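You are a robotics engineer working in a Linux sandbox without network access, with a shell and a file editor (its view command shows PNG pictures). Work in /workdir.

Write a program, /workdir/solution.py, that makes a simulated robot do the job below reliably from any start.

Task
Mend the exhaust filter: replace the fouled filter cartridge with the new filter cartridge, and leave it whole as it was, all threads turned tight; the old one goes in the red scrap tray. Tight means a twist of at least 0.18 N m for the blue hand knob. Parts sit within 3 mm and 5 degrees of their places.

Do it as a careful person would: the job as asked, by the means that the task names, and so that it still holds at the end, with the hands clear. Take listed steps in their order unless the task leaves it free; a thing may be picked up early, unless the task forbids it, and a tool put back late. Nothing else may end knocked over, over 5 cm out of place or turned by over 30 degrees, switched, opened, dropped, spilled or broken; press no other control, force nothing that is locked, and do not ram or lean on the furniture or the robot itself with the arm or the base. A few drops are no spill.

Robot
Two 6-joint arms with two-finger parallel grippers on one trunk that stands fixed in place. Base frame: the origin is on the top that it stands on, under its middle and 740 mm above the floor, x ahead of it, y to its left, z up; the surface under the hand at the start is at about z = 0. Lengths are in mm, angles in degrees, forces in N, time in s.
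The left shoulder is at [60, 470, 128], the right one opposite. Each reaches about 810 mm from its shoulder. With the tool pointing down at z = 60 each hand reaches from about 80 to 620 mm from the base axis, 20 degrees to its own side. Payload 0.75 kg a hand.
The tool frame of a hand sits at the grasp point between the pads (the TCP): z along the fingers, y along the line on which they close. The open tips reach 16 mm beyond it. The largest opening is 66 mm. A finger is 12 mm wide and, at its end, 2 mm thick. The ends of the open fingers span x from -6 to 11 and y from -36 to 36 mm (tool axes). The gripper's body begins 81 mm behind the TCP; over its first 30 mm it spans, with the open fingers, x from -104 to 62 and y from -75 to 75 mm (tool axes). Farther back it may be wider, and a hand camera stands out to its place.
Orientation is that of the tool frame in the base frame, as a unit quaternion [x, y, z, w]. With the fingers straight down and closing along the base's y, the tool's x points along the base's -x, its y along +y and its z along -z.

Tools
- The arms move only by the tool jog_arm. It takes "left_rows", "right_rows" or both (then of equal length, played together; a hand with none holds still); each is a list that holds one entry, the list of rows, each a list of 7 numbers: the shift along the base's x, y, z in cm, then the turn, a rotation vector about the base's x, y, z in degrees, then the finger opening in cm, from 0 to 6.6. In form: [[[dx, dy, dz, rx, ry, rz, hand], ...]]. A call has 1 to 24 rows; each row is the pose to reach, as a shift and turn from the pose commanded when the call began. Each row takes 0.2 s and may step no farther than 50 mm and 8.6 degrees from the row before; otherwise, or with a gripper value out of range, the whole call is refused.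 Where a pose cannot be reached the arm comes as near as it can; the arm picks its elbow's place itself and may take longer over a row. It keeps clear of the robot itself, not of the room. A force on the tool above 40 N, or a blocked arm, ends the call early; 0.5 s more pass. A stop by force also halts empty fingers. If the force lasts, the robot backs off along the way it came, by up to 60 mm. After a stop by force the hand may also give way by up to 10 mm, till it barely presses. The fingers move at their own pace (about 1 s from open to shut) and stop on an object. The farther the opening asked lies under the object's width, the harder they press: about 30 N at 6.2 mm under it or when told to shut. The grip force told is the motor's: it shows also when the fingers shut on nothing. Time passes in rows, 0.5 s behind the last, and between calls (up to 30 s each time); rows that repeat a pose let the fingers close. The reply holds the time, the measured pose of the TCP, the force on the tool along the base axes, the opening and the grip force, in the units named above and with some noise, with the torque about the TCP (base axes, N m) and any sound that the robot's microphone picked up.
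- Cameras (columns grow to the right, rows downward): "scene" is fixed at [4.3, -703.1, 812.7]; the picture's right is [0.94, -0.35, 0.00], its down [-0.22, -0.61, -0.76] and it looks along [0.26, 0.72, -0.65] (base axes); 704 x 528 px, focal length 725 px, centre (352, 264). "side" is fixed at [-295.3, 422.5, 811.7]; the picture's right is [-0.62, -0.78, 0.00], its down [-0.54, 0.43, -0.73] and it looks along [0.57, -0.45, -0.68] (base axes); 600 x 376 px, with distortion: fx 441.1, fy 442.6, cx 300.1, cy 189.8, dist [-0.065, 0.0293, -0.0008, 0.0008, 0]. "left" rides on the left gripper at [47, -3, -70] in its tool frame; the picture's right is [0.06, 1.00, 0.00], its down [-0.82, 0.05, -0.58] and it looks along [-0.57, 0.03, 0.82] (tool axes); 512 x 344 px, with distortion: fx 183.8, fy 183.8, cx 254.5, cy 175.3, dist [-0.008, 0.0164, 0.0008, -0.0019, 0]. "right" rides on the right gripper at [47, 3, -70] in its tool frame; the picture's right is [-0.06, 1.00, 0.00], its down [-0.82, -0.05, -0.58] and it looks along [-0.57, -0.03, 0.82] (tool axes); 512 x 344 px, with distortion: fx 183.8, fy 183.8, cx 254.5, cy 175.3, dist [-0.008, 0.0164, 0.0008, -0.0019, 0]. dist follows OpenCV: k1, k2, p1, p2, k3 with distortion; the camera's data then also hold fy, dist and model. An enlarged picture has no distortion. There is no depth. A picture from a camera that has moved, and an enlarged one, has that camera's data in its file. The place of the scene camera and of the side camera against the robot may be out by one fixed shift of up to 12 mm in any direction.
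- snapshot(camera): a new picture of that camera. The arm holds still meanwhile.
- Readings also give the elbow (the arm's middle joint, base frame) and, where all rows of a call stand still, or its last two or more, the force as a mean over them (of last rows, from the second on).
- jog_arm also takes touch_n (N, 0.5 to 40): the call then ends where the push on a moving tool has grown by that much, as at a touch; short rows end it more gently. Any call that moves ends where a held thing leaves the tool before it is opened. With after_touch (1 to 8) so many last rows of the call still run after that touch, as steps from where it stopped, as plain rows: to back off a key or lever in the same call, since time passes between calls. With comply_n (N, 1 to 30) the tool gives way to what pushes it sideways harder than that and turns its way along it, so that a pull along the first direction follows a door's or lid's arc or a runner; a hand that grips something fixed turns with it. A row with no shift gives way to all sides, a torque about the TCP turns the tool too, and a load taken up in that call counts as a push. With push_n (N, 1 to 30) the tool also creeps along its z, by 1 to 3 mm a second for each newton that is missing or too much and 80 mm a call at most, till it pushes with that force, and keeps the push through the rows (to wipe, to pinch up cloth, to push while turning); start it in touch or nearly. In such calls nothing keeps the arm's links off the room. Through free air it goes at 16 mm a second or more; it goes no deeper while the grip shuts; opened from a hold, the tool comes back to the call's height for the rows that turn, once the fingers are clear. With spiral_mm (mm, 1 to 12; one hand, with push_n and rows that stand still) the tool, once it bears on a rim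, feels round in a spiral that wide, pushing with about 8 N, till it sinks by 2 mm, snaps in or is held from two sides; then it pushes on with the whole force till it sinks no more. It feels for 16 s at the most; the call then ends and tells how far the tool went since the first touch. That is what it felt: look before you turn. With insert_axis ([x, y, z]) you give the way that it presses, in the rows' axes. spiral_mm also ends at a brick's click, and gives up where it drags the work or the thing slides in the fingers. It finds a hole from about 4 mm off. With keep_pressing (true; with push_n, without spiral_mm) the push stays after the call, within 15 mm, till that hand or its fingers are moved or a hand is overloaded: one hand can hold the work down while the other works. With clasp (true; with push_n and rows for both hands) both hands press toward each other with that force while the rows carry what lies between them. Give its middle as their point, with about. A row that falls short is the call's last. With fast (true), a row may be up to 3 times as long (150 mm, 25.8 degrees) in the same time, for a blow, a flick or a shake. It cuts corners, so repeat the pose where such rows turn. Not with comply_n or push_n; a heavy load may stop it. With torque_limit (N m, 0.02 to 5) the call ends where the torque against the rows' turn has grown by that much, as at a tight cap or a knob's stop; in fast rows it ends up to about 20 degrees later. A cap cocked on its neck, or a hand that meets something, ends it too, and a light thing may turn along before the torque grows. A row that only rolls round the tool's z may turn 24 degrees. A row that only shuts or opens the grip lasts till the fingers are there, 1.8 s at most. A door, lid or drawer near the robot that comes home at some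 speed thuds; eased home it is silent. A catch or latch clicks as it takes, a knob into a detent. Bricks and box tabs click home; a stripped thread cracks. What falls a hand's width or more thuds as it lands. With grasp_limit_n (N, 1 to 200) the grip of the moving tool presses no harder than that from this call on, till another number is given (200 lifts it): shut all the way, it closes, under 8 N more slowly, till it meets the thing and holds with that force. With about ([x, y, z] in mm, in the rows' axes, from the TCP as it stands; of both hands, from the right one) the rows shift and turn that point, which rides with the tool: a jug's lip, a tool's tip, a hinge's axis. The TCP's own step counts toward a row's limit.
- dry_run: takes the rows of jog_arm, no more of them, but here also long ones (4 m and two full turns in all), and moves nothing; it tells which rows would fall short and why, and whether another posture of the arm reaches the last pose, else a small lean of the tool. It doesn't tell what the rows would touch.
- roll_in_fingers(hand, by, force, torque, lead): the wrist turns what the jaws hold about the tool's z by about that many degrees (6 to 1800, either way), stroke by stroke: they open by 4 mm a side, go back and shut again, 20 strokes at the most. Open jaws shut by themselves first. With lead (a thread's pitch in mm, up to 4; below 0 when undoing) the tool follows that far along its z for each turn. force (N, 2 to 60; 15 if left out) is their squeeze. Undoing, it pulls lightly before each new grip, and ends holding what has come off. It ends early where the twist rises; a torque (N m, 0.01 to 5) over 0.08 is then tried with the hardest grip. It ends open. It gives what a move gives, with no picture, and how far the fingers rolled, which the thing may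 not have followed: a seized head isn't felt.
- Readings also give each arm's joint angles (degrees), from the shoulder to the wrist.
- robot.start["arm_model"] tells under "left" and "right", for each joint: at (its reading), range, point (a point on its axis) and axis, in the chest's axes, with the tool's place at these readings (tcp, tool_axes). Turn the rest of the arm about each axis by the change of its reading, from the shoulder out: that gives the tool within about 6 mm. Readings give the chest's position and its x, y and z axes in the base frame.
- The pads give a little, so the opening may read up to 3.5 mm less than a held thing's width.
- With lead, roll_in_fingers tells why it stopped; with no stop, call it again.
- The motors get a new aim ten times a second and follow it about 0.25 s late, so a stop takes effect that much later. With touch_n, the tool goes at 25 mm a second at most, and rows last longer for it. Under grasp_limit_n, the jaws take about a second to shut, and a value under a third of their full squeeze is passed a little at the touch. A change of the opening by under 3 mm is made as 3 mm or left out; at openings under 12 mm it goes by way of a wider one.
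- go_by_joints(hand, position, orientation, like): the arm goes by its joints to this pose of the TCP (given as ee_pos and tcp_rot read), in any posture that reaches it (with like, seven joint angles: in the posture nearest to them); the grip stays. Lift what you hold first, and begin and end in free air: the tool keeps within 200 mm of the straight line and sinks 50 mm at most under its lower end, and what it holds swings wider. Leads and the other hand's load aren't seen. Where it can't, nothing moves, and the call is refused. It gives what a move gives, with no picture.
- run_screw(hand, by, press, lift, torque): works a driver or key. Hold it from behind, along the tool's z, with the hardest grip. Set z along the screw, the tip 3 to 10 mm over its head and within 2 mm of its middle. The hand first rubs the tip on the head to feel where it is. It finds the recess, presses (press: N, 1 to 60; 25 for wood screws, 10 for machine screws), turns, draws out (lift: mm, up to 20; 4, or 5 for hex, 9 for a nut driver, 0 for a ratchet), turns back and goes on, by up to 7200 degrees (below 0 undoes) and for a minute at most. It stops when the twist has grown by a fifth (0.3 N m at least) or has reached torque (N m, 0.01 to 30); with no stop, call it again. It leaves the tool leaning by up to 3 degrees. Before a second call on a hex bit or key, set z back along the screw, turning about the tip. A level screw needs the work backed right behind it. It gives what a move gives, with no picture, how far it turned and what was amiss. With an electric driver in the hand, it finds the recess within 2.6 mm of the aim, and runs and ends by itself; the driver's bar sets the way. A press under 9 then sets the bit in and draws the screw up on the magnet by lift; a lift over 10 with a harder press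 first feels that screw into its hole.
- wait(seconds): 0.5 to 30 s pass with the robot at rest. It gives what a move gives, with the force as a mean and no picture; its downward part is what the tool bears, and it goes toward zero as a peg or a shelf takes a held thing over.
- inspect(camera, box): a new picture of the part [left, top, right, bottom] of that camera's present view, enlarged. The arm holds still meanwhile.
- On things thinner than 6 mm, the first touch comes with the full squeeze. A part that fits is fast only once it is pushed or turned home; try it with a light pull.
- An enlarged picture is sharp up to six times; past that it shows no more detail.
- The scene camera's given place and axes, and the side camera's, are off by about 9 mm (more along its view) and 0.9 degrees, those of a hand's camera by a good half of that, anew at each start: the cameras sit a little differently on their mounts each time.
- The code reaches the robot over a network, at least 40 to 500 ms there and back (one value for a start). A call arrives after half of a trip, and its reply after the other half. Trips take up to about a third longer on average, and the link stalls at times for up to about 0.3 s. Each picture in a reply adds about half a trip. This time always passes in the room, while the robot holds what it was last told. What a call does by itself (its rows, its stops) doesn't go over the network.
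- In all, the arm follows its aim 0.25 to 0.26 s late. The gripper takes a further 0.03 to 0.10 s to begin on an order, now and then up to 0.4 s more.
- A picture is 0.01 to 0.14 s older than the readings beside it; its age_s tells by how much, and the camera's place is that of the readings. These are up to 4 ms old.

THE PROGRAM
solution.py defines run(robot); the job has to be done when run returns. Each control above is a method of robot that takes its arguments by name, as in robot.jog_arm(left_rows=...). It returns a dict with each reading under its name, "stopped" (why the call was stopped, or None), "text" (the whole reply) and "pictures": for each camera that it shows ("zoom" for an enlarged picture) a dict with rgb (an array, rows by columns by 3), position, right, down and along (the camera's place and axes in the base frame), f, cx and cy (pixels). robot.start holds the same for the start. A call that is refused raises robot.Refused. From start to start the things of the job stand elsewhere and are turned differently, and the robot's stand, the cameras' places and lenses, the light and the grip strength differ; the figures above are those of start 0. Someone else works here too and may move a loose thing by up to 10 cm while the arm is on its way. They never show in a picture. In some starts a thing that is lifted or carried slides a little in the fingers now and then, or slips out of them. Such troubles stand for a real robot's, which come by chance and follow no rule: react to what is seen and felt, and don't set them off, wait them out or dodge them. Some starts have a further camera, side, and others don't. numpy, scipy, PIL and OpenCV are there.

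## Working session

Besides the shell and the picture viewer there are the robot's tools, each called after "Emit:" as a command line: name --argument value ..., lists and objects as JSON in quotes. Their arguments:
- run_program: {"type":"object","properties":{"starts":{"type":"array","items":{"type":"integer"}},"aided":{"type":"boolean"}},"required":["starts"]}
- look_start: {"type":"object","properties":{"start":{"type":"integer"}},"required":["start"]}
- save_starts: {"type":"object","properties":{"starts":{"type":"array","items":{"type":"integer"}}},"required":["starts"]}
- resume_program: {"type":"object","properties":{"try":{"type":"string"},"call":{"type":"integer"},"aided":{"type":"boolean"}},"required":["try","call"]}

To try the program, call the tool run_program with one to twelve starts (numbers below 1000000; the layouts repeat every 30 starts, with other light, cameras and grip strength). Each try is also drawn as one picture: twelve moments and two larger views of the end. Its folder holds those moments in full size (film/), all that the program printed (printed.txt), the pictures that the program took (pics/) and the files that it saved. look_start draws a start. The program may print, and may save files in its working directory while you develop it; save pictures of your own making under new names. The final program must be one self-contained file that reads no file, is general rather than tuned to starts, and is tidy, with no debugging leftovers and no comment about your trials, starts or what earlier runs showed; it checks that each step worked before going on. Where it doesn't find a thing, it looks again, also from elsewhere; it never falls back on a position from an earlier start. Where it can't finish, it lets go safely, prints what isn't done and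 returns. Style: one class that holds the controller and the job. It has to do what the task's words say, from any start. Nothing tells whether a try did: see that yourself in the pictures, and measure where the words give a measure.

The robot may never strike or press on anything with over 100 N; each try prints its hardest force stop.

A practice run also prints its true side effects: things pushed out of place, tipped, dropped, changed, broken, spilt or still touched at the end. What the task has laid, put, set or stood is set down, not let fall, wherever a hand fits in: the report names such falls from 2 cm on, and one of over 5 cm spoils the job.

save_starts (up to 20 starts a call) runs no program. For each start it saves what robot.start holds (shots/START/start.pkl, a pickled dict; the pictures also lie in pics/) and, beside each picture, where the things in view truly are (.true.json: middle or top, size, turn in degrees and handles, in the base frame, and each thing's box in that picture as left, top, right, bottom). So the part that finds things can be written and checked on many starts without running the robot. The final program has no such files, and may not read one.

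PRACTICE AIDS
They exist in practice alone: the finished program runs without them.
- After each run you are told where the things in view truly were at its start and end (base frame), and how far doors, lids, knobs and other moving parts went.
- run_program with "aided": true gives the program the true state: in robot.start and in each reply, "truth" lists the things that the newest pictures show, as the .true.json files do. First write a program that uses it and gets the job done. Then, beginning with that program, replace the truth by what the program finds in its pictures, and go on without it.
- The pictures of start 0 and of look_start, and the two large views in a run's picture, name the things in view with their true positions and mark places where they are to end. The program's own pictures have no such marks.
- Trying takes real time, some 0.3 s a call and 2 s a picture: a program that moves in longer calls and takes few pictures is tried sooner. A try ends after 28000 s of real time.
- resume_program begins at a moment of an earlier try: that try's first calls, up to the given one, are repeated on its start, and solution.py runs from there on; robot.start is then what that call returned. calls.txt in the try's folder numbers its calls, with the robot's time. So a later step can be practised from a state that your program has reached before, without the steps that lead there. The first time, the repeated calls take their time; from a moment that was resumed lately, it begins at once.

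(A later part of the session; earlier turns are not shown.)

View /workdir/runs/028_start48/film.png

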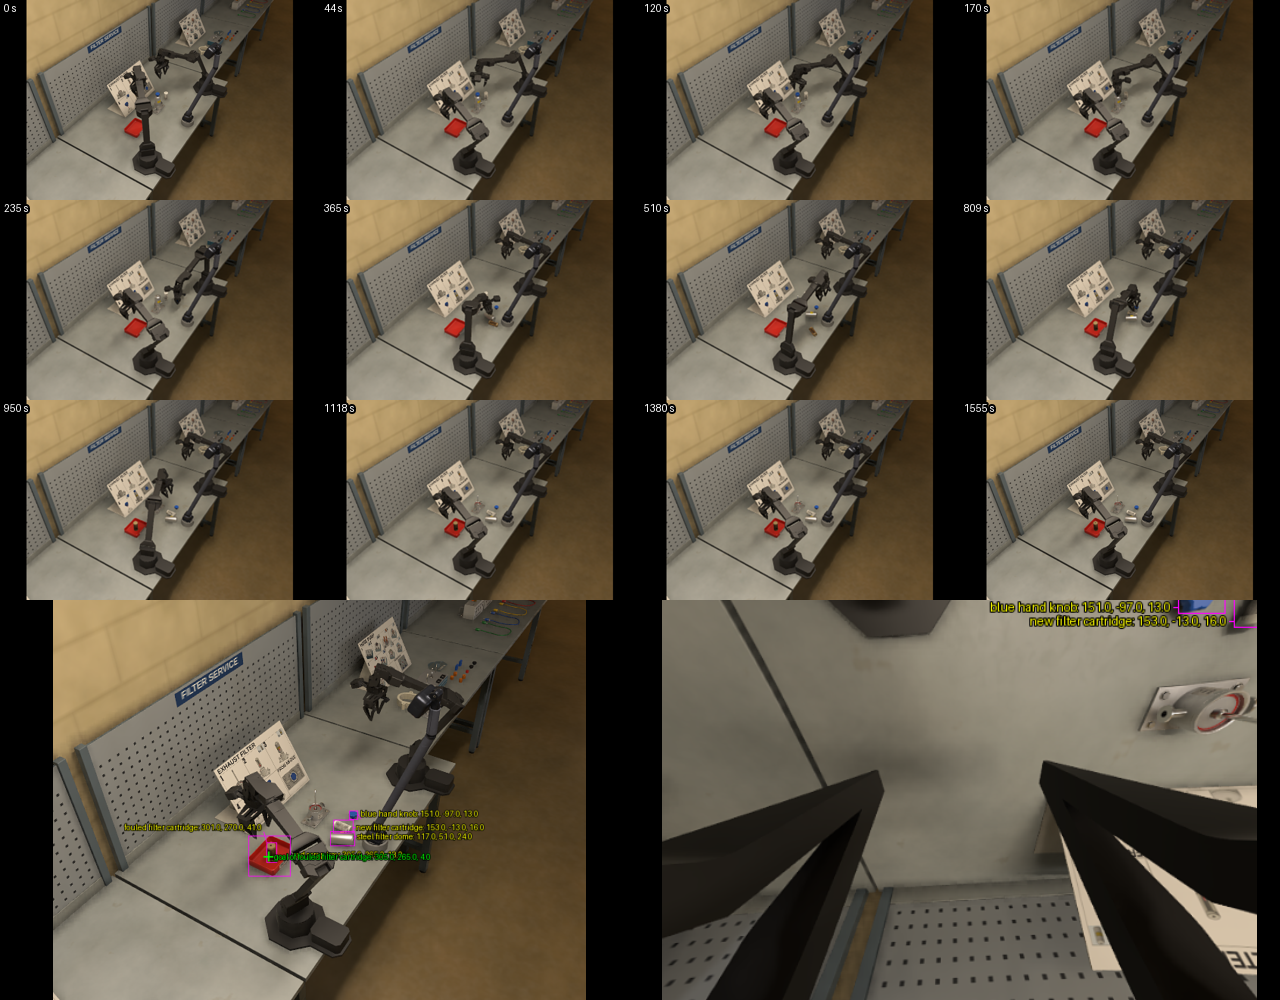

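```bash
cd /workdir; ls; ls src dev; wc -l src/*.py; cat build.sh; cat src/p1_geometry.py
```

```text
L
__pycache__
build.sh
dev
pics
runs
shots
solution.py
src
src_v1
src_v2
start0
tab.py
v
dev:
a1.py
a2.py
a3.py
base0.py
c.txt
cover.py
cover2.py
e1.py
e2.py
e3.py
e4.py
e5.py
e6.py
e7.py
ed.py
ends.py
g1.py
g2.pkl
g2.py
g3.py
g4.py
grips.py
h1.py
h2.py
h3.py
h4.py
h5.py
h6.py
i1.py
i2.py
i3.py
j1.py
j2.py
j3.py
kin.py
label.py
lib.py
mont.py
raw.py
shapes.py
stats.py
t47.py
t5.py
vision.py
vz.py

src:
d1.py
p1_geometry.py
p2_parts.py
p4_job.py
p5_run.py
r1.py
r2.py
r3.py
r4.py
t1.py
t2.py
  138 src/d1.py
  429 src/p1_geometry.py
  140 src/p2_parts.py
  943 src/p4_job.py
    4 src/p5_run.py
    9 src/r1.py
   28 src/r2.py
   37 src/r3.py
   50 src/r4.py
   87 src/t1.py
   86 src/t2.py
 1951 total
#!/bin/bash
cd /workdir/src; cat p1_geometry.py p2_parts.py p4_job.py "$@" > ../solution.py; python3 -m py_compile ../solution.py
"""Replaces the cartridge of an exhaust filter with a two-armed robot.

Lengths are in mm and angles in degrees. A pose is a 4 x 4 matrix; a part's own frame has its
origin in the middle of its foot and z along its axis.
"""
from contextlib import suppress
from itertools import product
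from types import SimpleNamespace as Record

import cv2
import numpy as np
from numpy.linalg import inv, norm
from scipy import ndimage
from scipy.optimize import least_squares
from scipy.spatial.transform import Rotation

UP = np.array([0.0, 0.0, 1.0])


# ------------------------------------------------------------------ poses

def unit(v):
    return np.asarray(v, float) / norm(v, axis=-1, keepdims=True)


def wrap(angle, period=360.0):
    return (angle + period / 2) % period - period / 2


def turn(rotvec):
    return Rotation.from_rotvec(np.array(rotvec, float), degrees=True).as_matrix()


def turn_of(R):
    return Rotation.from_matrix(R).as_rotvec(degrees=True)


def frame(p=(0, 0, 0), R=np.eye(3)):
    T = np.eye(4)
    T[:3, :3], T[:3, 3] = R, p
    return T


def upright(p, yaw=0.0):
    return frame(p, turn(yaw * UP))


def raised(T, height):
    return frame(height * UP) @ T


def put(T, points):
    return np.asarray(points, float) @ T[:3, :3].T + T[:3, 3]


def yaw_of(T):
    return np.degrees(np.arctan2(T[1, 0] - T[0, 1], T[0, 0] + T[1, 1]))


def lean_of(T):
    return np.degrees(np.arccos(np.clip(T[2, 2], -1, 1)))


def stands(T):
    return lean_of(T) < 20


def lies(T):
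    return 20 <= lean_of(T) <= 160


def heading_of(T):
    """The direction towards which the pose's z leans."""
    return np.degrees(np.arctan2(T[1, 2], T[0, 2]))


def spun(T, yaw):
    """T turned about the vertical through its origin."""
    return frame(T[:3, 3], turn(yaw * UP) @ T[:3, :3])


def nudged(T, change, pivot=(0, 0, 0)):
    """T shifted by change[:3] and turned by change[3:] about its own axes through its point pivot."""
    R = turn(change[3:])
    return frame(change[:3]) @ T @ frame(pivot - R @ pivot, R)


def change_to(T, other, pivot=(0, 0, 0)):
    """The change with which nudged takes T to the other pose."""
    return np.r_[put(other, pivot) - put(T, pivot), turn_of(T[:3, :3].T @ other[:3, :3])]


def pointing(p, yaw=0.0, tilt=0.0):
    """A tool pose with the fingers down, their tips swung by tilt towards the heading yaw."""
    return frame(p, turn(yaw * UP) @ turn([0, 180 - tilt, 0]))


# ------------------------------------------------------------------ arms

def arm_pose(arm, q):
    """The tool pose at these joint angles: waist, shoulder, elbow, forearm roll, wrist, roll."""
    upper = Rotation.from_euler("ZY", q[:2], degrees=True).as_matrix()
    fore = upper @ turn([0, q[2], 0])
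    hand = fore @ Rotation.from_euler("ZYZ", q[3:], degrees=True).as_matrix()
    return frame(arm.shoulder + arm.links @ [upper[:, 2], fore[:, 2], hand[:, 2]], hand)


def arm_joints(arm, T):
    """The joint angles for a tool pose, elbow up; out of reach, the elbow comes out straight."""
    upper, fore, hand = arm.links
    x, y, z = wrist = T[:3, 3] - hand * T[:3, 2] - arm.shoulder
    bend = np.arccos(np.clip((wrist @ wrist - upper ** 2 - fore ** 2) / (2 * upper * fore), -1, 1))
    lean = np.arctan2(np.hypot(x, y), z) - np.arctan2(fore * np.sin(bend), upper + fore * np.cos(bend))
    waist = np.arctan2(y, x)
    rest = Rotation.from_euler("ZY", [waist, lean + bend]).inv() * Rotation.from_matrix(T[:3, :3])
    return np.degrees([waist, lean, bend, *rest.as_euler("ZYZ")])


def reach_margin(arm, T):
    """By how many degrees the joints keep inside the range in which the arm is steady."""
    q = arm_joints(arm, T)
    return min(*(q - [-170, -60, 22, -120, 20, -168]), *([170, 90, 140, 120, 122, 168] - q))


def wrist_line(arm, T):
    """Points along the middle of the wrist and of the outer forearm."""
    q = arm_joints(arm, T)
    fore = Rotation.from_euler("ZY", [q[0], q[1] + q[2]], degrees=True).apply(UP)
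    wrist = put(T, -arm.links[2] * UP)
    return wrist - np.array([*(T[:3, 2] * d for d in (-80, -40, 0)), *(fore * d for d in (40, 80, 120))])


def tilt_cost(tilt):
    return abs(tilt) / 2 + tilt ** 2 / 60


def eased(length):
    """Shares of a way that is this many full steps long, starting and ending gently."""
    steps = [0.35, 0.7, *[1] * int(np.ceil(length - 2.3)), 0.7, 0.4, 0.15] if length > 1 else \
        [0.6, 0.3, 0.1] if length > 0.3 else [1]
    return np.cumsum(steps) / np.sum(steps)


# ------------------------------------------------------------------ pictures

ANY, BRIGHT = np.zeros(3), np.full(3, 1 / 3)
BLUE, RED, YELLOW = np.array([[-0.8, -0.2, 1.0], [1.0, -0.7, -0.3], [0.5, 0.5, -1.0]])


def view_of(picture):
    """A picture with its lens and the pose of its camera."""
    axes = np.column_stack([picture["right"], picture["down"], picture["along"]])
    return Record(rgb=np.asarray(picture["rgb"], np.float32), size=np.array(picture["rgb"].shape[1::-1]),
                  f=np.array([picture["f"], picture.get("fy", picture["f"])], float),
                  centre=np.array([picture["cx"], picture["cy"]], float) - 0.5,
                  dist=np.array(picture.get("dist", [0] * 5), float),
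                  pose=frame(picture["position"], Rotation.from_matrix(axes).as_matrix()),
                  clear=np.ones(picture["rgb"].shape[:2], np.uint8))


def project(view, points):
    q = (np.asarray(points, float) - view.pose[:3, 3]) @ view.pose[:3, :3]
    x, y = (np.clip(q[..., i] / np.maximum(q[..., 2], 1e-3), -3, 3) for i in range(2))
    k1, k2, p1, p2, k3 = view.dist
    r2 = x * x + y * y
    gain = 1 + r2 * (k1 + r2 * (k2 + r2 * k3))
    return np.stack([x * gain + 2 * p1 * x * y + p2 * (r2 + 2 * x * x),
                     y * gain + p1 * (r2 + 2 * y * y) + 2 * p2 * x * y], -1) * view.f + view.centre


def point_at(view, pixel, height):
    """The point at this height that the pixel shows."""
    flat = cv2.undistortPoints(((pixel - view.centre) / view.f).reshape(1, 1, 2), np.eye(3), view.dist)
    ray = view.pose[:3, :3] @ np.append(flat, 1)
    return view.pose[:3, 3] + ray * (height - view.pose[2, 3]) / min(ray[2], -0.05)


def scale_at(view, point):
    """Pixels to the millimetre at this point."""
    return view.f[0] / max((point - view.pose[:3, 3]) @ view.pose[:3, 2], 1.0)


def inside(view, pixels, margin=0):
    return np.all((pixels >= margin) & (pixels <= view.size - 1 - margin), axis=-1)


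def sample(view, pixels):
    at = [pixels[..., 1], pixels[..., 0]]
    return np.stack([ndimage.map_coordinates(view.rgb[..., c], at, order=1, mode="nearest")
                     for c in range(3)], -1)


def tint(rgb, colour):
    """How strongly pixels lean to this colour, whatever their brightness."""
    return rgb @ colour / (rgb.mean(-1) + 15)


def blank(view, corners):
    """Marks the part of the picture that the solid with these corners covers."""
    cv2.fillConvexPoly(view.clear, cv2.convexHull(np.rint(project(view, corners)).astype(np.int32)), 0)


def visible(view, points, others=()):
    """Which points are in the picture and not behind the fingers or the other (shape, pose) pairs."""
    pixels = project(view, points)
    column, row = np.moveaxis(np.clip(np.rint(pixels).astype(int), 0, view.size - 1), -1, 0)
    seen = inside(view, pixels, 3) & (view.clear[row, column] > 0)
    for shape, pose in others:
        seen &= ~hidden(shape, put(inv(pose), points), put(inv(pose), view.pose[:3, 3]), 1.5)
    return seen


# ------------------------------------------------------------------ shapes
# An edge is a row of 12: point, tangent, outward direction, and the colour that drops going outward.
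# A body is a turned solid, given by rows of (z, radius, depth of its lobes) from the foot up.

LOBES = 7


def edges_of(points, tangents, outward, colour):
    return np.hstack(np.broadcast_arrays(points, tangents, outward, colour))


def line(a, b, count, outward, colour):
    return edges_of(np.linspace(a, b, count), unit(np.subtract(b, a)), np.array(outward), colour)


def circle(radius, z, count, colour):
    a = np.linspace(0, 2 * np.pi, count, endpoint=False)
    radial = np.c_[np.cos(a), np.sin(a), 0 * a]
    return edges_of(radial * radius + z * UP, np.cross(UP, radial), radial, colour)


def shape_of(body, colour=ANY, marks=(), leans=(0,)):
    """A body, the colour of its outline, further edges that go with it, and the leans at which it can rest."""
    body = np.array([(*row, 0)[:3] for row in body], float)
    return Record(body=body, colour=colour, marks=np.vstack([np.zeros((0, 12)), *marks]), leans=leans,
                  length=body[-1, 0], middle=body[[0, -1], 0].mean() * UP)


def surround(shape, pose, margin):
    """Points all round the shape at this pose, with this many mm to spare."""
    rings = [circle(radius + margin, z, 12, ANY)[:, :3] for z, radius, _ in shape.body]
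    return put(pose, np.vstack([*rings, shape.marks[:, :3] + margin * shape.marks[:, 6:9]]))


def lowest(shape, pose):
    return surround(shape, pose, 0)[:, 2].min()


def resting(shape, spot, R):
    """The pose at which the shape, turned by R, rests with its middle over the spot."""
    return frame(spot - R @ shape.middle * (1, 1, 0) - lowest(shape, frame(R=R)) * UP, R)


def rests(shape, spot, lean, headings):
    """The poses at which the shape rests over the spot, leaning towards each of the headings."""
    return [resting(shape, spot, turn(heading * UP) @ turn([0, lean, 0]))
            for heading in (headings if lean % 180 else [0])]


def laid(shape, grip, spot, lean):
    """A held shape at rest over the spot, leaning about the line on which the fingers close, hand uppermost."""
    hinge = unit(grip[1, :3] * (1, 1, 0))
    return min((resting(shape, spot, turn(side * lean * hinge)) for side in (-1, 1)),
               key=lambda pose: (pose @ inv(grip))[2, 2])


def turned(shape, poses):
    """The poses, and for a lobed shape also its other turns about its axis."""
    yaws = np.arange(0, 360 / LOBES, 10.3) if shape.body[:, 2].any() else [0]
    return [pose @ upright((0, 0, 0), yaw) for pose in poses for yaw in yaws]


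def lobed(radius, depth, angle):
    return radius - depth * (1 - np.cos(LOBES * angle)) / 2


def hidden(shape, points, eye, margin=-0.35):
    """Which points the shape's body, grown by the margin, hides from the eye."""
    heights = shape.body[:, 0]
    z = np.unique(np.r_[heights, np.arange(heights[0], heights[-1], 2.0)])
    rise = eye[2] - points[:, 2:]
    share = (z - points[:, 2:]) / np.where(np.abs(rise) < 1e-6, 1e-6, rise)
    x, y = (points[:, i, None] + share * (eye[i] - points[:, i, None]) for i in range(2))
    radius, depth = (np.interp(z, heights, shape.body[:, i]) for i in (1, 2))
    within = np.hypot(x, y) < lobed(radius, depth, np.arctan2(y, x)) + margin
    return np.any(within & (share > 0.002) & (share < 1), axis=1)


def outline(shape, eye):
    """The edges along which the body's surface turns away from the eye."""
    count = LOBES * int(np.clip(shape.body[:, 1].max(), 4, 16))
    a = np.linspace(0, 2 * np.pi, count, endpoint=False)
    z, radius, depth = (shape.body[:, i, None] for i in range(3))

    def surface(angle):
        r = lobed(radius, depth, angle)
        return np.stack([r * np.cos(angle), r * np.sin(angle), z + 0 * angle], -1)

    rings, along = surface(a), unit(surface(a + 1e-3) - surface(a - 1e-3))
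    sides = unit(np.cross(along[:-1] + along[1:], np.diff(rings, axis=0)))
    top = np.broadcast_to(UP, (1, count, 3))
    faces = np.concatenate([-top, sides, top])
    facing = np.sum(faces * (eye - np.concatenate([rings[:1], rings])), -1)
    rim = (facing[:-1] > 0) != (facing[1:] > 0)
    edges = [edges_of(rings[rim], along[rim], (faces[:-1] + faces[1:])[rim], shape.colour)]
    for i, k in zip(*np.nonzero((facing[1:-1] > 0) != np.roll(facing[1:-1] > 0, -1, axis=1))):
        n = (k + 1) % count
        share = facing[i + 1, k] / (facing[i + 1, k] - facing[i + 1, n])
        low, high = (rings[j, k] + share * (rings[j, n] - rings[j, k]) for j in (i, i + 1))
        if norm(high - low) > 6:
            edges.append(line(low, high, int(norm(high - low) / 3), sides[i, k], shape.colour))
    return np.vstack(edges)


# ------------------------------------------------------------------ fitting shapes to pictures

def edges_in(view, shape, pose, others):
    """The shape's edges that show in the picture: their rows, pixels and outward normals there,
    a choice of them that is evenly spaced, and the share of the shape that they make up."""
    eye = put(inv(pose), view.pose[:3, 3])
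    rows = np.vstack([shape.marks, outline(shape, eye)])
    rows = rows[~hidden(shape, rows[:, :3], eye)]
    at, ahead, out = (project(view, put(pose, rows[:, :3] + 0.01 * d)) for d in (0, rows[:, 3:6], rows[:, 6:9]))
    across = unit(ahead - at + 1e-12)[:, ::-1] * [1, -1]
    across *= np.where(np.sum(across * (out - at), -1) < 0, -1, 1)[:, None]
    even = np.zeros(len(rows), bool)
    even[np.unique(np.rint(at / (2.5 * scale_at(view, put(pose, shape.middle)))) @ [1, 1e4], return_index=True)[1]] = True
    seen = visible(view, put(pose, rows[:, :3]), others)
    return Record(rows=rows[seen], at=at[seen], across=across[seen], even=even[seen],
                  shown=seen[even].sum() / max(1, even.sum()))


def contrast(drop, colours):
    """How much of its edge's colour a drop in red, green and blue holds; any change counts for ANY."""
    return np.where(colours.any(-1), np.maximum(np.sum(drop * colours, -1), 0), np.sqrt(np.mean(drop ** 2, -1)))


def search(view, shape, poses, span, others=()):
    """Slides the shape over the picture by up to span mm from each pose; the outcomes, best first."""
    scale = scale_at(view, put(poses[len(poses) // 2], shape.middle))
    stride = max(1, int(scale * max(0.7, span / 24)))
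    blurred = cv2.GaussianBlur(view.rgb, (0, 0), 0.5 + 0.6 * stride)
    floor = 0.012 * blurred.mean(-1, keepdims=True) + 0.8
    slopes = np.stack([cv2.Sobel(blurred, cv2.CV_32F, *d) / 8 / floor for d in ((1, 0), (0, 1))], -2)
    outcomes = []
    for pose in poses:
        edges = edges_in(view, shape, pose, others)
        if len(edges.at) < 30:
            continue
        middle = put(pose, shape.middle)
        count = int(span * scale_at(view, middle) / stride) + 1
        shifts = stride * np.mgrid[-count:count + 1, -count:count + 1].reshape(2, -1).T
        chosen = np.flatnonzero(edges.even)
        chosen = chosen[::1 + len(chosen) // 110]
        column, row = (np.clip(np.rint(edges.at[chosen, i, None]).astype(int) + shifts[:, i], 0, view.size[i] - 1)
                       for i in range(2))
        axes = np.stack([-edges.across[chosen], edges.across[chosen, ::-1] * [1, -1]], 1).astype(np.float32)
        drops, colours = axes[:, None] @ slopes[row, column], edges.rows[chosen, None, 9:].astype(np.float32)
        crossing = contrast(drops[:, :, 0], colours)
        skew = np.maximum(contrast(drops[:, :, 1], colours), contrast(-drops[:, :, 1], colours))
        score = np.mean((crossing - skew) / (crossing + skew + 1), axis=0) * min(1, edges.shown / 0.8)
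        moved = point_at(view, project(view, middle) + shifts[score.argmax()], middle[2])
        outcomes.append(Record(score=score.max(), pose=frame(moved - middle) @ pose))
    return sorted(outcomes, key=lambda outcome: -outcome.score)


def nearest_steps(view, edges, reach):
    """For each edge point, how far along its normal the picture shows that edge, and how surely."""
    at, across = edges.at, edges.across
    blur = min(1.6, 0.6 + reach / 8)
    offsets = np.arange(-np.ceil(reach + 2 * blur + 1), np.ceil(reach + 2 * blur + 1) + 0.1, 0.5)
    grid = at[:, None] + offsets[:, None] * across[:, None]
    strip = sum(sample(view, grid + s * across[:, None, ::-1] * [1, -1]) for s in (-1.2, 0, 1.2)) / 3
    drop = -2 * ndimage.gaussian_filter1d(strip, 2 * blur, axis=1, order=1, mode="nearest")
    strength = contrast(drop, edges.rows[:, None, 9:]) / (0.012 * ndimage.gaussian_filter1d(strip.mean(-1), 4) + 0.8)
    inner = strength[:, 1:-1]
    peaks = (inner >= strength[:, :-2]) & (inner > strength[:, 2:]) & (np.abs(offsets[1:-1]) <= reach)
    k = 1 + np.argmax(peaks * np.sqrt(inner) * np.exp(-0.7 * (offsets[1:-1] / reach) ** 2), axis=1)
    low, top, high = (strength[np.arange(len(k)), k + d] for d in (-1, 0, 1))
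    found = offsets[k] + 0.25 * np.clip((low - high) / np.minimum(low - 2 * top + high, -1e-6), -1, 1)
    return found, np.clip(top - 0.6, 0, 2) / 2 * peaks.any(1)


def fit(view, shape, prior, spread, others=(), start=None, reaches=(3, 2, 1.2, 0.8, 0.6)):
    """The pose near the prior at which the shape's edges meet the picture's.

    spread is how far the prior may be out, as a change for nudged. The result holds the pose, the
    share of the shape that is in view, the share of that which the picture bears out, and the
    weight of what the picture alone tells.
    """
    x = np.zeros(6) if start is None else change_to(prior, start, shape.middle)
    stiffness = np.diag(1 / np.square(spread, dtype=float))

    def placed(change):
        return nudged(prior, change, shape.middle)

    def depths(change):
        return np.sum(project(view, put(placed(change), edges.rows[:, :3])) * edges.across, -1)

    for reach in reaches:
        edges = edges_in(view, shape, placed(x), others)
        if len(edges.at) < 20:
            return Record(pose=prior, support=0.0, shown=0.0)
        reach = max(2.0, reach * scale_at(view, put(placed(x), shape.middle)))
        found, trust = nearest_steps(view, edges, reach)
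        miss = -found
        J = np.column_stack([depths(x + 0.01 * d) - depths(x) for d in np.eye(6)]) / 0.01
        for width in np.geomspace(reach / 1.5, max(0.6, reach / 4), 5):
            weighted = J.T * 0.5 * trust / (1 + (miss / width) ** 2) ** 2
            step = np.linalg.solve(weighted @ J + stiffness, weighted @ miss + stiffness @ x)
            x, miss = x - step, miss - J @ step
    good = (np.abs(miss) < max(1.0, 0.5 * reach)) & (trust > 0.15)
    return Record(pose=placed(x), support=good[edges.even].mean(), shown=edges.shown, weight=weighted @ J, points=edges.rows[:, :3], good=good)


def match(view, shape, priors, span, spread, others=()):
    """Searches for the shape within span mm of the priors and fits it; the best of up to three fits."""
    best = Record(pose=priors[0], support=0.0, shown=0.0)
    finds = search(view, shape, priors, span, others)
    if span > 18 and finds:
        finds = search(view, shape, [found.pose for found in finds[:6]], 12, others)
    for found in finds[:3]:
        seen = fit(view, shape, found.pose, spread, others)
        best = seen if seen.support > best.support else best
        if best.support > 0.78:
            break
    return best
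```

```bash
cd /workdir; cat src/p2_parts.py
```

```text
# ------------------------------------------------------------------ the things of the job

SEAT, RIM, KNOB_SEAT, THREAD_TOP, ROD_TIP, PITCH = 46.0, 52.0, 138.0, 143.7, 147.2, 1.0
TRAY_SIZE, TRAY_FLOOR, TRAY_RIM = np.array([150.0, 120.0]), 4.0, 35.0


def plate_edges(x=33.33, y=61.5, z=4.7):
    """The top edges of the filter's foot plate, but for where the pipes cross them."""
    sides = [line((s * x, 2 - y, z), (s * x, y - 2, z), 60, (s, 0, 0), BRIGHT) for s in (-1, 1)]
    ends = [line((t * 17, s * y, z), (t * (x - 2), s * y, z), 10, (0, s, 0), BRIGHT)
            for s in (-1, 1) for t in (-1, 1)]
    return sides + ends


BASE = shape_of([(56, 3), (ROD_TIP - 0.7, 3), (ROD_TIP, 2.3)], ANY, [*plate_edges(), circle(21.5, SEAT, 60, -RED)])
CUP = shape_of([(5, 30), (SEAT - 1, 30)])
KNOB = shape_of([(0, 9), (12.29, 9), (12.3, 16.63, 2.47), (13.67, 18, 2.47), (23.63, 18, 2.47),
                 (25, 16.63, 2.47)], BLUE, leans=(0, 57, 90, 180))
DOME = shape_of([(0, 24.2), (82.7, 24.2), (87.8, 22.7), (91, 18), (92, 3.8)], ANY,
                [circle(3.8, 92, 40, -BRIGHT), circle(18.1, 91.1, 70, ANY), circle(22.5, 0, 60, ANY)], (0, 90, 180))
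CARTRIDGE = shape_of([(0, 15.8), (0.8, 16.55), (65, 16.35), (65.1, 16.55), (73.3, 16.55), (74, 15.9)], ANY,
                     [circle(3.65, 74, 60, -BRIGHT), circle(16.6, 9, 70, ANY), circle(16.6, 65, 70, ANY)], (0, 90))


def from_held_end(shape, grip):
    """The grip; for a cartridge, whose ends are alike, with the end that is nearer the fingers as its top."""
    flipped = grip @ frame(shape.length * UP, turn([180, 0, 0]))
    return flipped if shape is CARTRIDGE and norm(grip[:3, 3]) < norm(flipped[:3, 3]) else grip


def finger_corners(side, opening, margin=0):
    """Corners of the solid that holds one finger with its links, in the tool frame."""
    return [(x, side * (opening / 2 + y), z) for z, back, front, thick in ((17, -7, 11, 4), (-60, -22, 22, 65))
            for x in (back - margin / 2, front + margin / 2) for y in (-margin, thick + margin)]


def hand_points(opening):
    """Points on the fingers, the camera and the body of a gripper, in the tool frame; the tips come first."""
    fingers = [(x * (8 + 0.18 * d) + 2, y * (opening / 2 + 3 + 0.45 * d), 16 - d)
               for d in range(0, 90, 12) for x in (-1, 1) for y in (-1, 1)]
    camera = [(x, y, -66) for x in (35, 72) for y in (-25, 0, 25)]
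    body = [(x, y, -81) for x in np.linspace(-104, 75, 8) for y in np.linspace(-75, 75, 7)]
    return np.array(fingers + camera + body)


# ------------------------------------------------------------------ maps of the table

CELL = 4.0
TABLE = np.stack(np.meshgrid(np.arange(-140, 680, CELL), np.arange(-600, 600, CELL), 0.0, indexing="ij"), -1)[:, :, 0]


def distances_from(point):
    return norm(TABLE[..., :2] - point[:2], axis=-1)


def top_view(view, mask, height=0.0, others=()):
    """A mask of the picture laid out over the table's cells, as it would lie at this height."""
    points = TABLE + height * UP
    pixels = project(view, points).astype(np.float32)
    cells = cv2.remap(mask.astype(np.uint8), pixels, None, cv2.INTER_NEAREST) > 0
    cells[cells] = visible(view, points[cells], others)
    return cells


def tray_in(views):
    """The pose of the red patch that is most like the scrap tray in size, and how unlike it is."""
    best = Record(pose=None, unlike=1.0)
    for view in views:
        red = top_view(view, tint(cv2.GaussianBlur(view.rgb, (0, 0), 1), RED) > 0.8, 25)
        labels, count = ndimage.label(ndimage.binary_closing(red, iterations=4))
        for label in range(1, count + 1):
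            centre, sides, yaw = cv2.minAreaRect(TABLE[labels == label][:, :2].astype(np.float32))
            unlike = norm(np.sort(sides)[::-1] / TRAY_SIZE - 1)
            if unlike < best.unlike:
                best = Record(pose=upright([*centre, 0], yaw + 90 * (sides[0] < sides[1])), unlike=unlike)
    return best


def beyond(pose, size, points):
    """How far the points lie outside the rectangle of this size round the pose; negative inside."""
    return np.max(np.abs(put(inv(pose), points)[..., :2]) - np.divide(size, 2), axis=-1)


def is_brown(view, pose):
    """Whether the cartridge at this pose has the colour of a fouled one."""
    points = put(pose, np.vstack([circle(10, z, 12, ANY)[:, :3] for z in (55, 65, 74)]))
    return np.median(tint(sample(view, project(view, points)), np.array([1, 0, -1]))) > 0.38


def guesses(views, shape, lean, spot, reach, others):
    """Places within reach of the spot over which the shape may be resting at this lean, likeliest first."""
    step = 14 if lean else 9
    tiles = TABLE[::step, ::step][distances_from(spot)[::step, ::step] < reach]
    found = []
    for view in views:
        poses = [pose for tile in tiles[visible(view, tiles + 25 * UP)]
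                 for pose in rests(shape, tile, lean, range(0, 180, 12))]
        found += search(view, shape, poses, 0.6 * step * CELL, others)[:30] if poses else []
    places = []
    for guess in sorted(found, key=lambda guess: -guess.score):
        place = put(guess.pose, shape.middle) * (1, 1, 0)
        if all(norm(place - other) > 25 for other in places):
            places.append(place)
    return places


def bare_pixels(view):
    """The pixels that show plain table, and those that show the black of the robot."""
    logs = np.log(cv2.GaussianBlur(view.rgb, (0, 0), 1.3) + 12)
    light = logs.mean(-1, keepdims=True)
    layers = np.dstack([light, 3 * (logs - light)])
    slope = norm(np.dstack([cv2.Sobel(layers, cv2.CV_32F, *d) / 8 for d in ((1, 0), (0, 1))]), axis=-1)
    clear = view.clear > 0
    smooth = clear & (slope < max(0.016, 2.8 * np.percentile(slope[clear], 30)))
    usual = np.median(layers[smooth], axis=0)
    black = ndimage.binary_opening(layers[..., 0] < usual[0] - 0.75, iterations=3)
    labels, _ = ndimage.label(ndimage.binary_opening(smooth & ~black, iterations=2, border_value=1))
    wide = np.bincount(labels.ravel()) > 0.035 * clear.sum()
    grey = norm(layers[..., 1:] - usual[1:], axis=-1) < 0.3
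    return (labels > 0) & wide[labels] & grey, ndimage.binary_dilation(black, iterations=4)


def clutter_heights(taken):
    """Heights to allow for over the cells that something unknown covers; wide things may be tall."""
    wide = ndimage.distance_transform_edt(taken) * CELL > 14
    whole = ndimage.distance_transform_edt(~wide) * CELL < 14 + 30
    depth = ndimage.distance_transform_edt(whole) * CELL - 30
    return np.where(depth > 0, np.minimum(2.2 * depth + 20, 275), 0)


def clearance_field(heights):
    """For each cell and each level above it, the distance to the nearest thing."""
    return ndimage.distance_transform_edt(np.arange(0, 340, 8.0) >= heights[..., None], sampling=(CELL, CELL, 8))


def clearance(field, points):
    index = (points - TABLE[0, 0]) / (CELL, CELL, 8)
    return ndimage.map_coordinates(field, index.T, order=1, mode="nearest").min()
```

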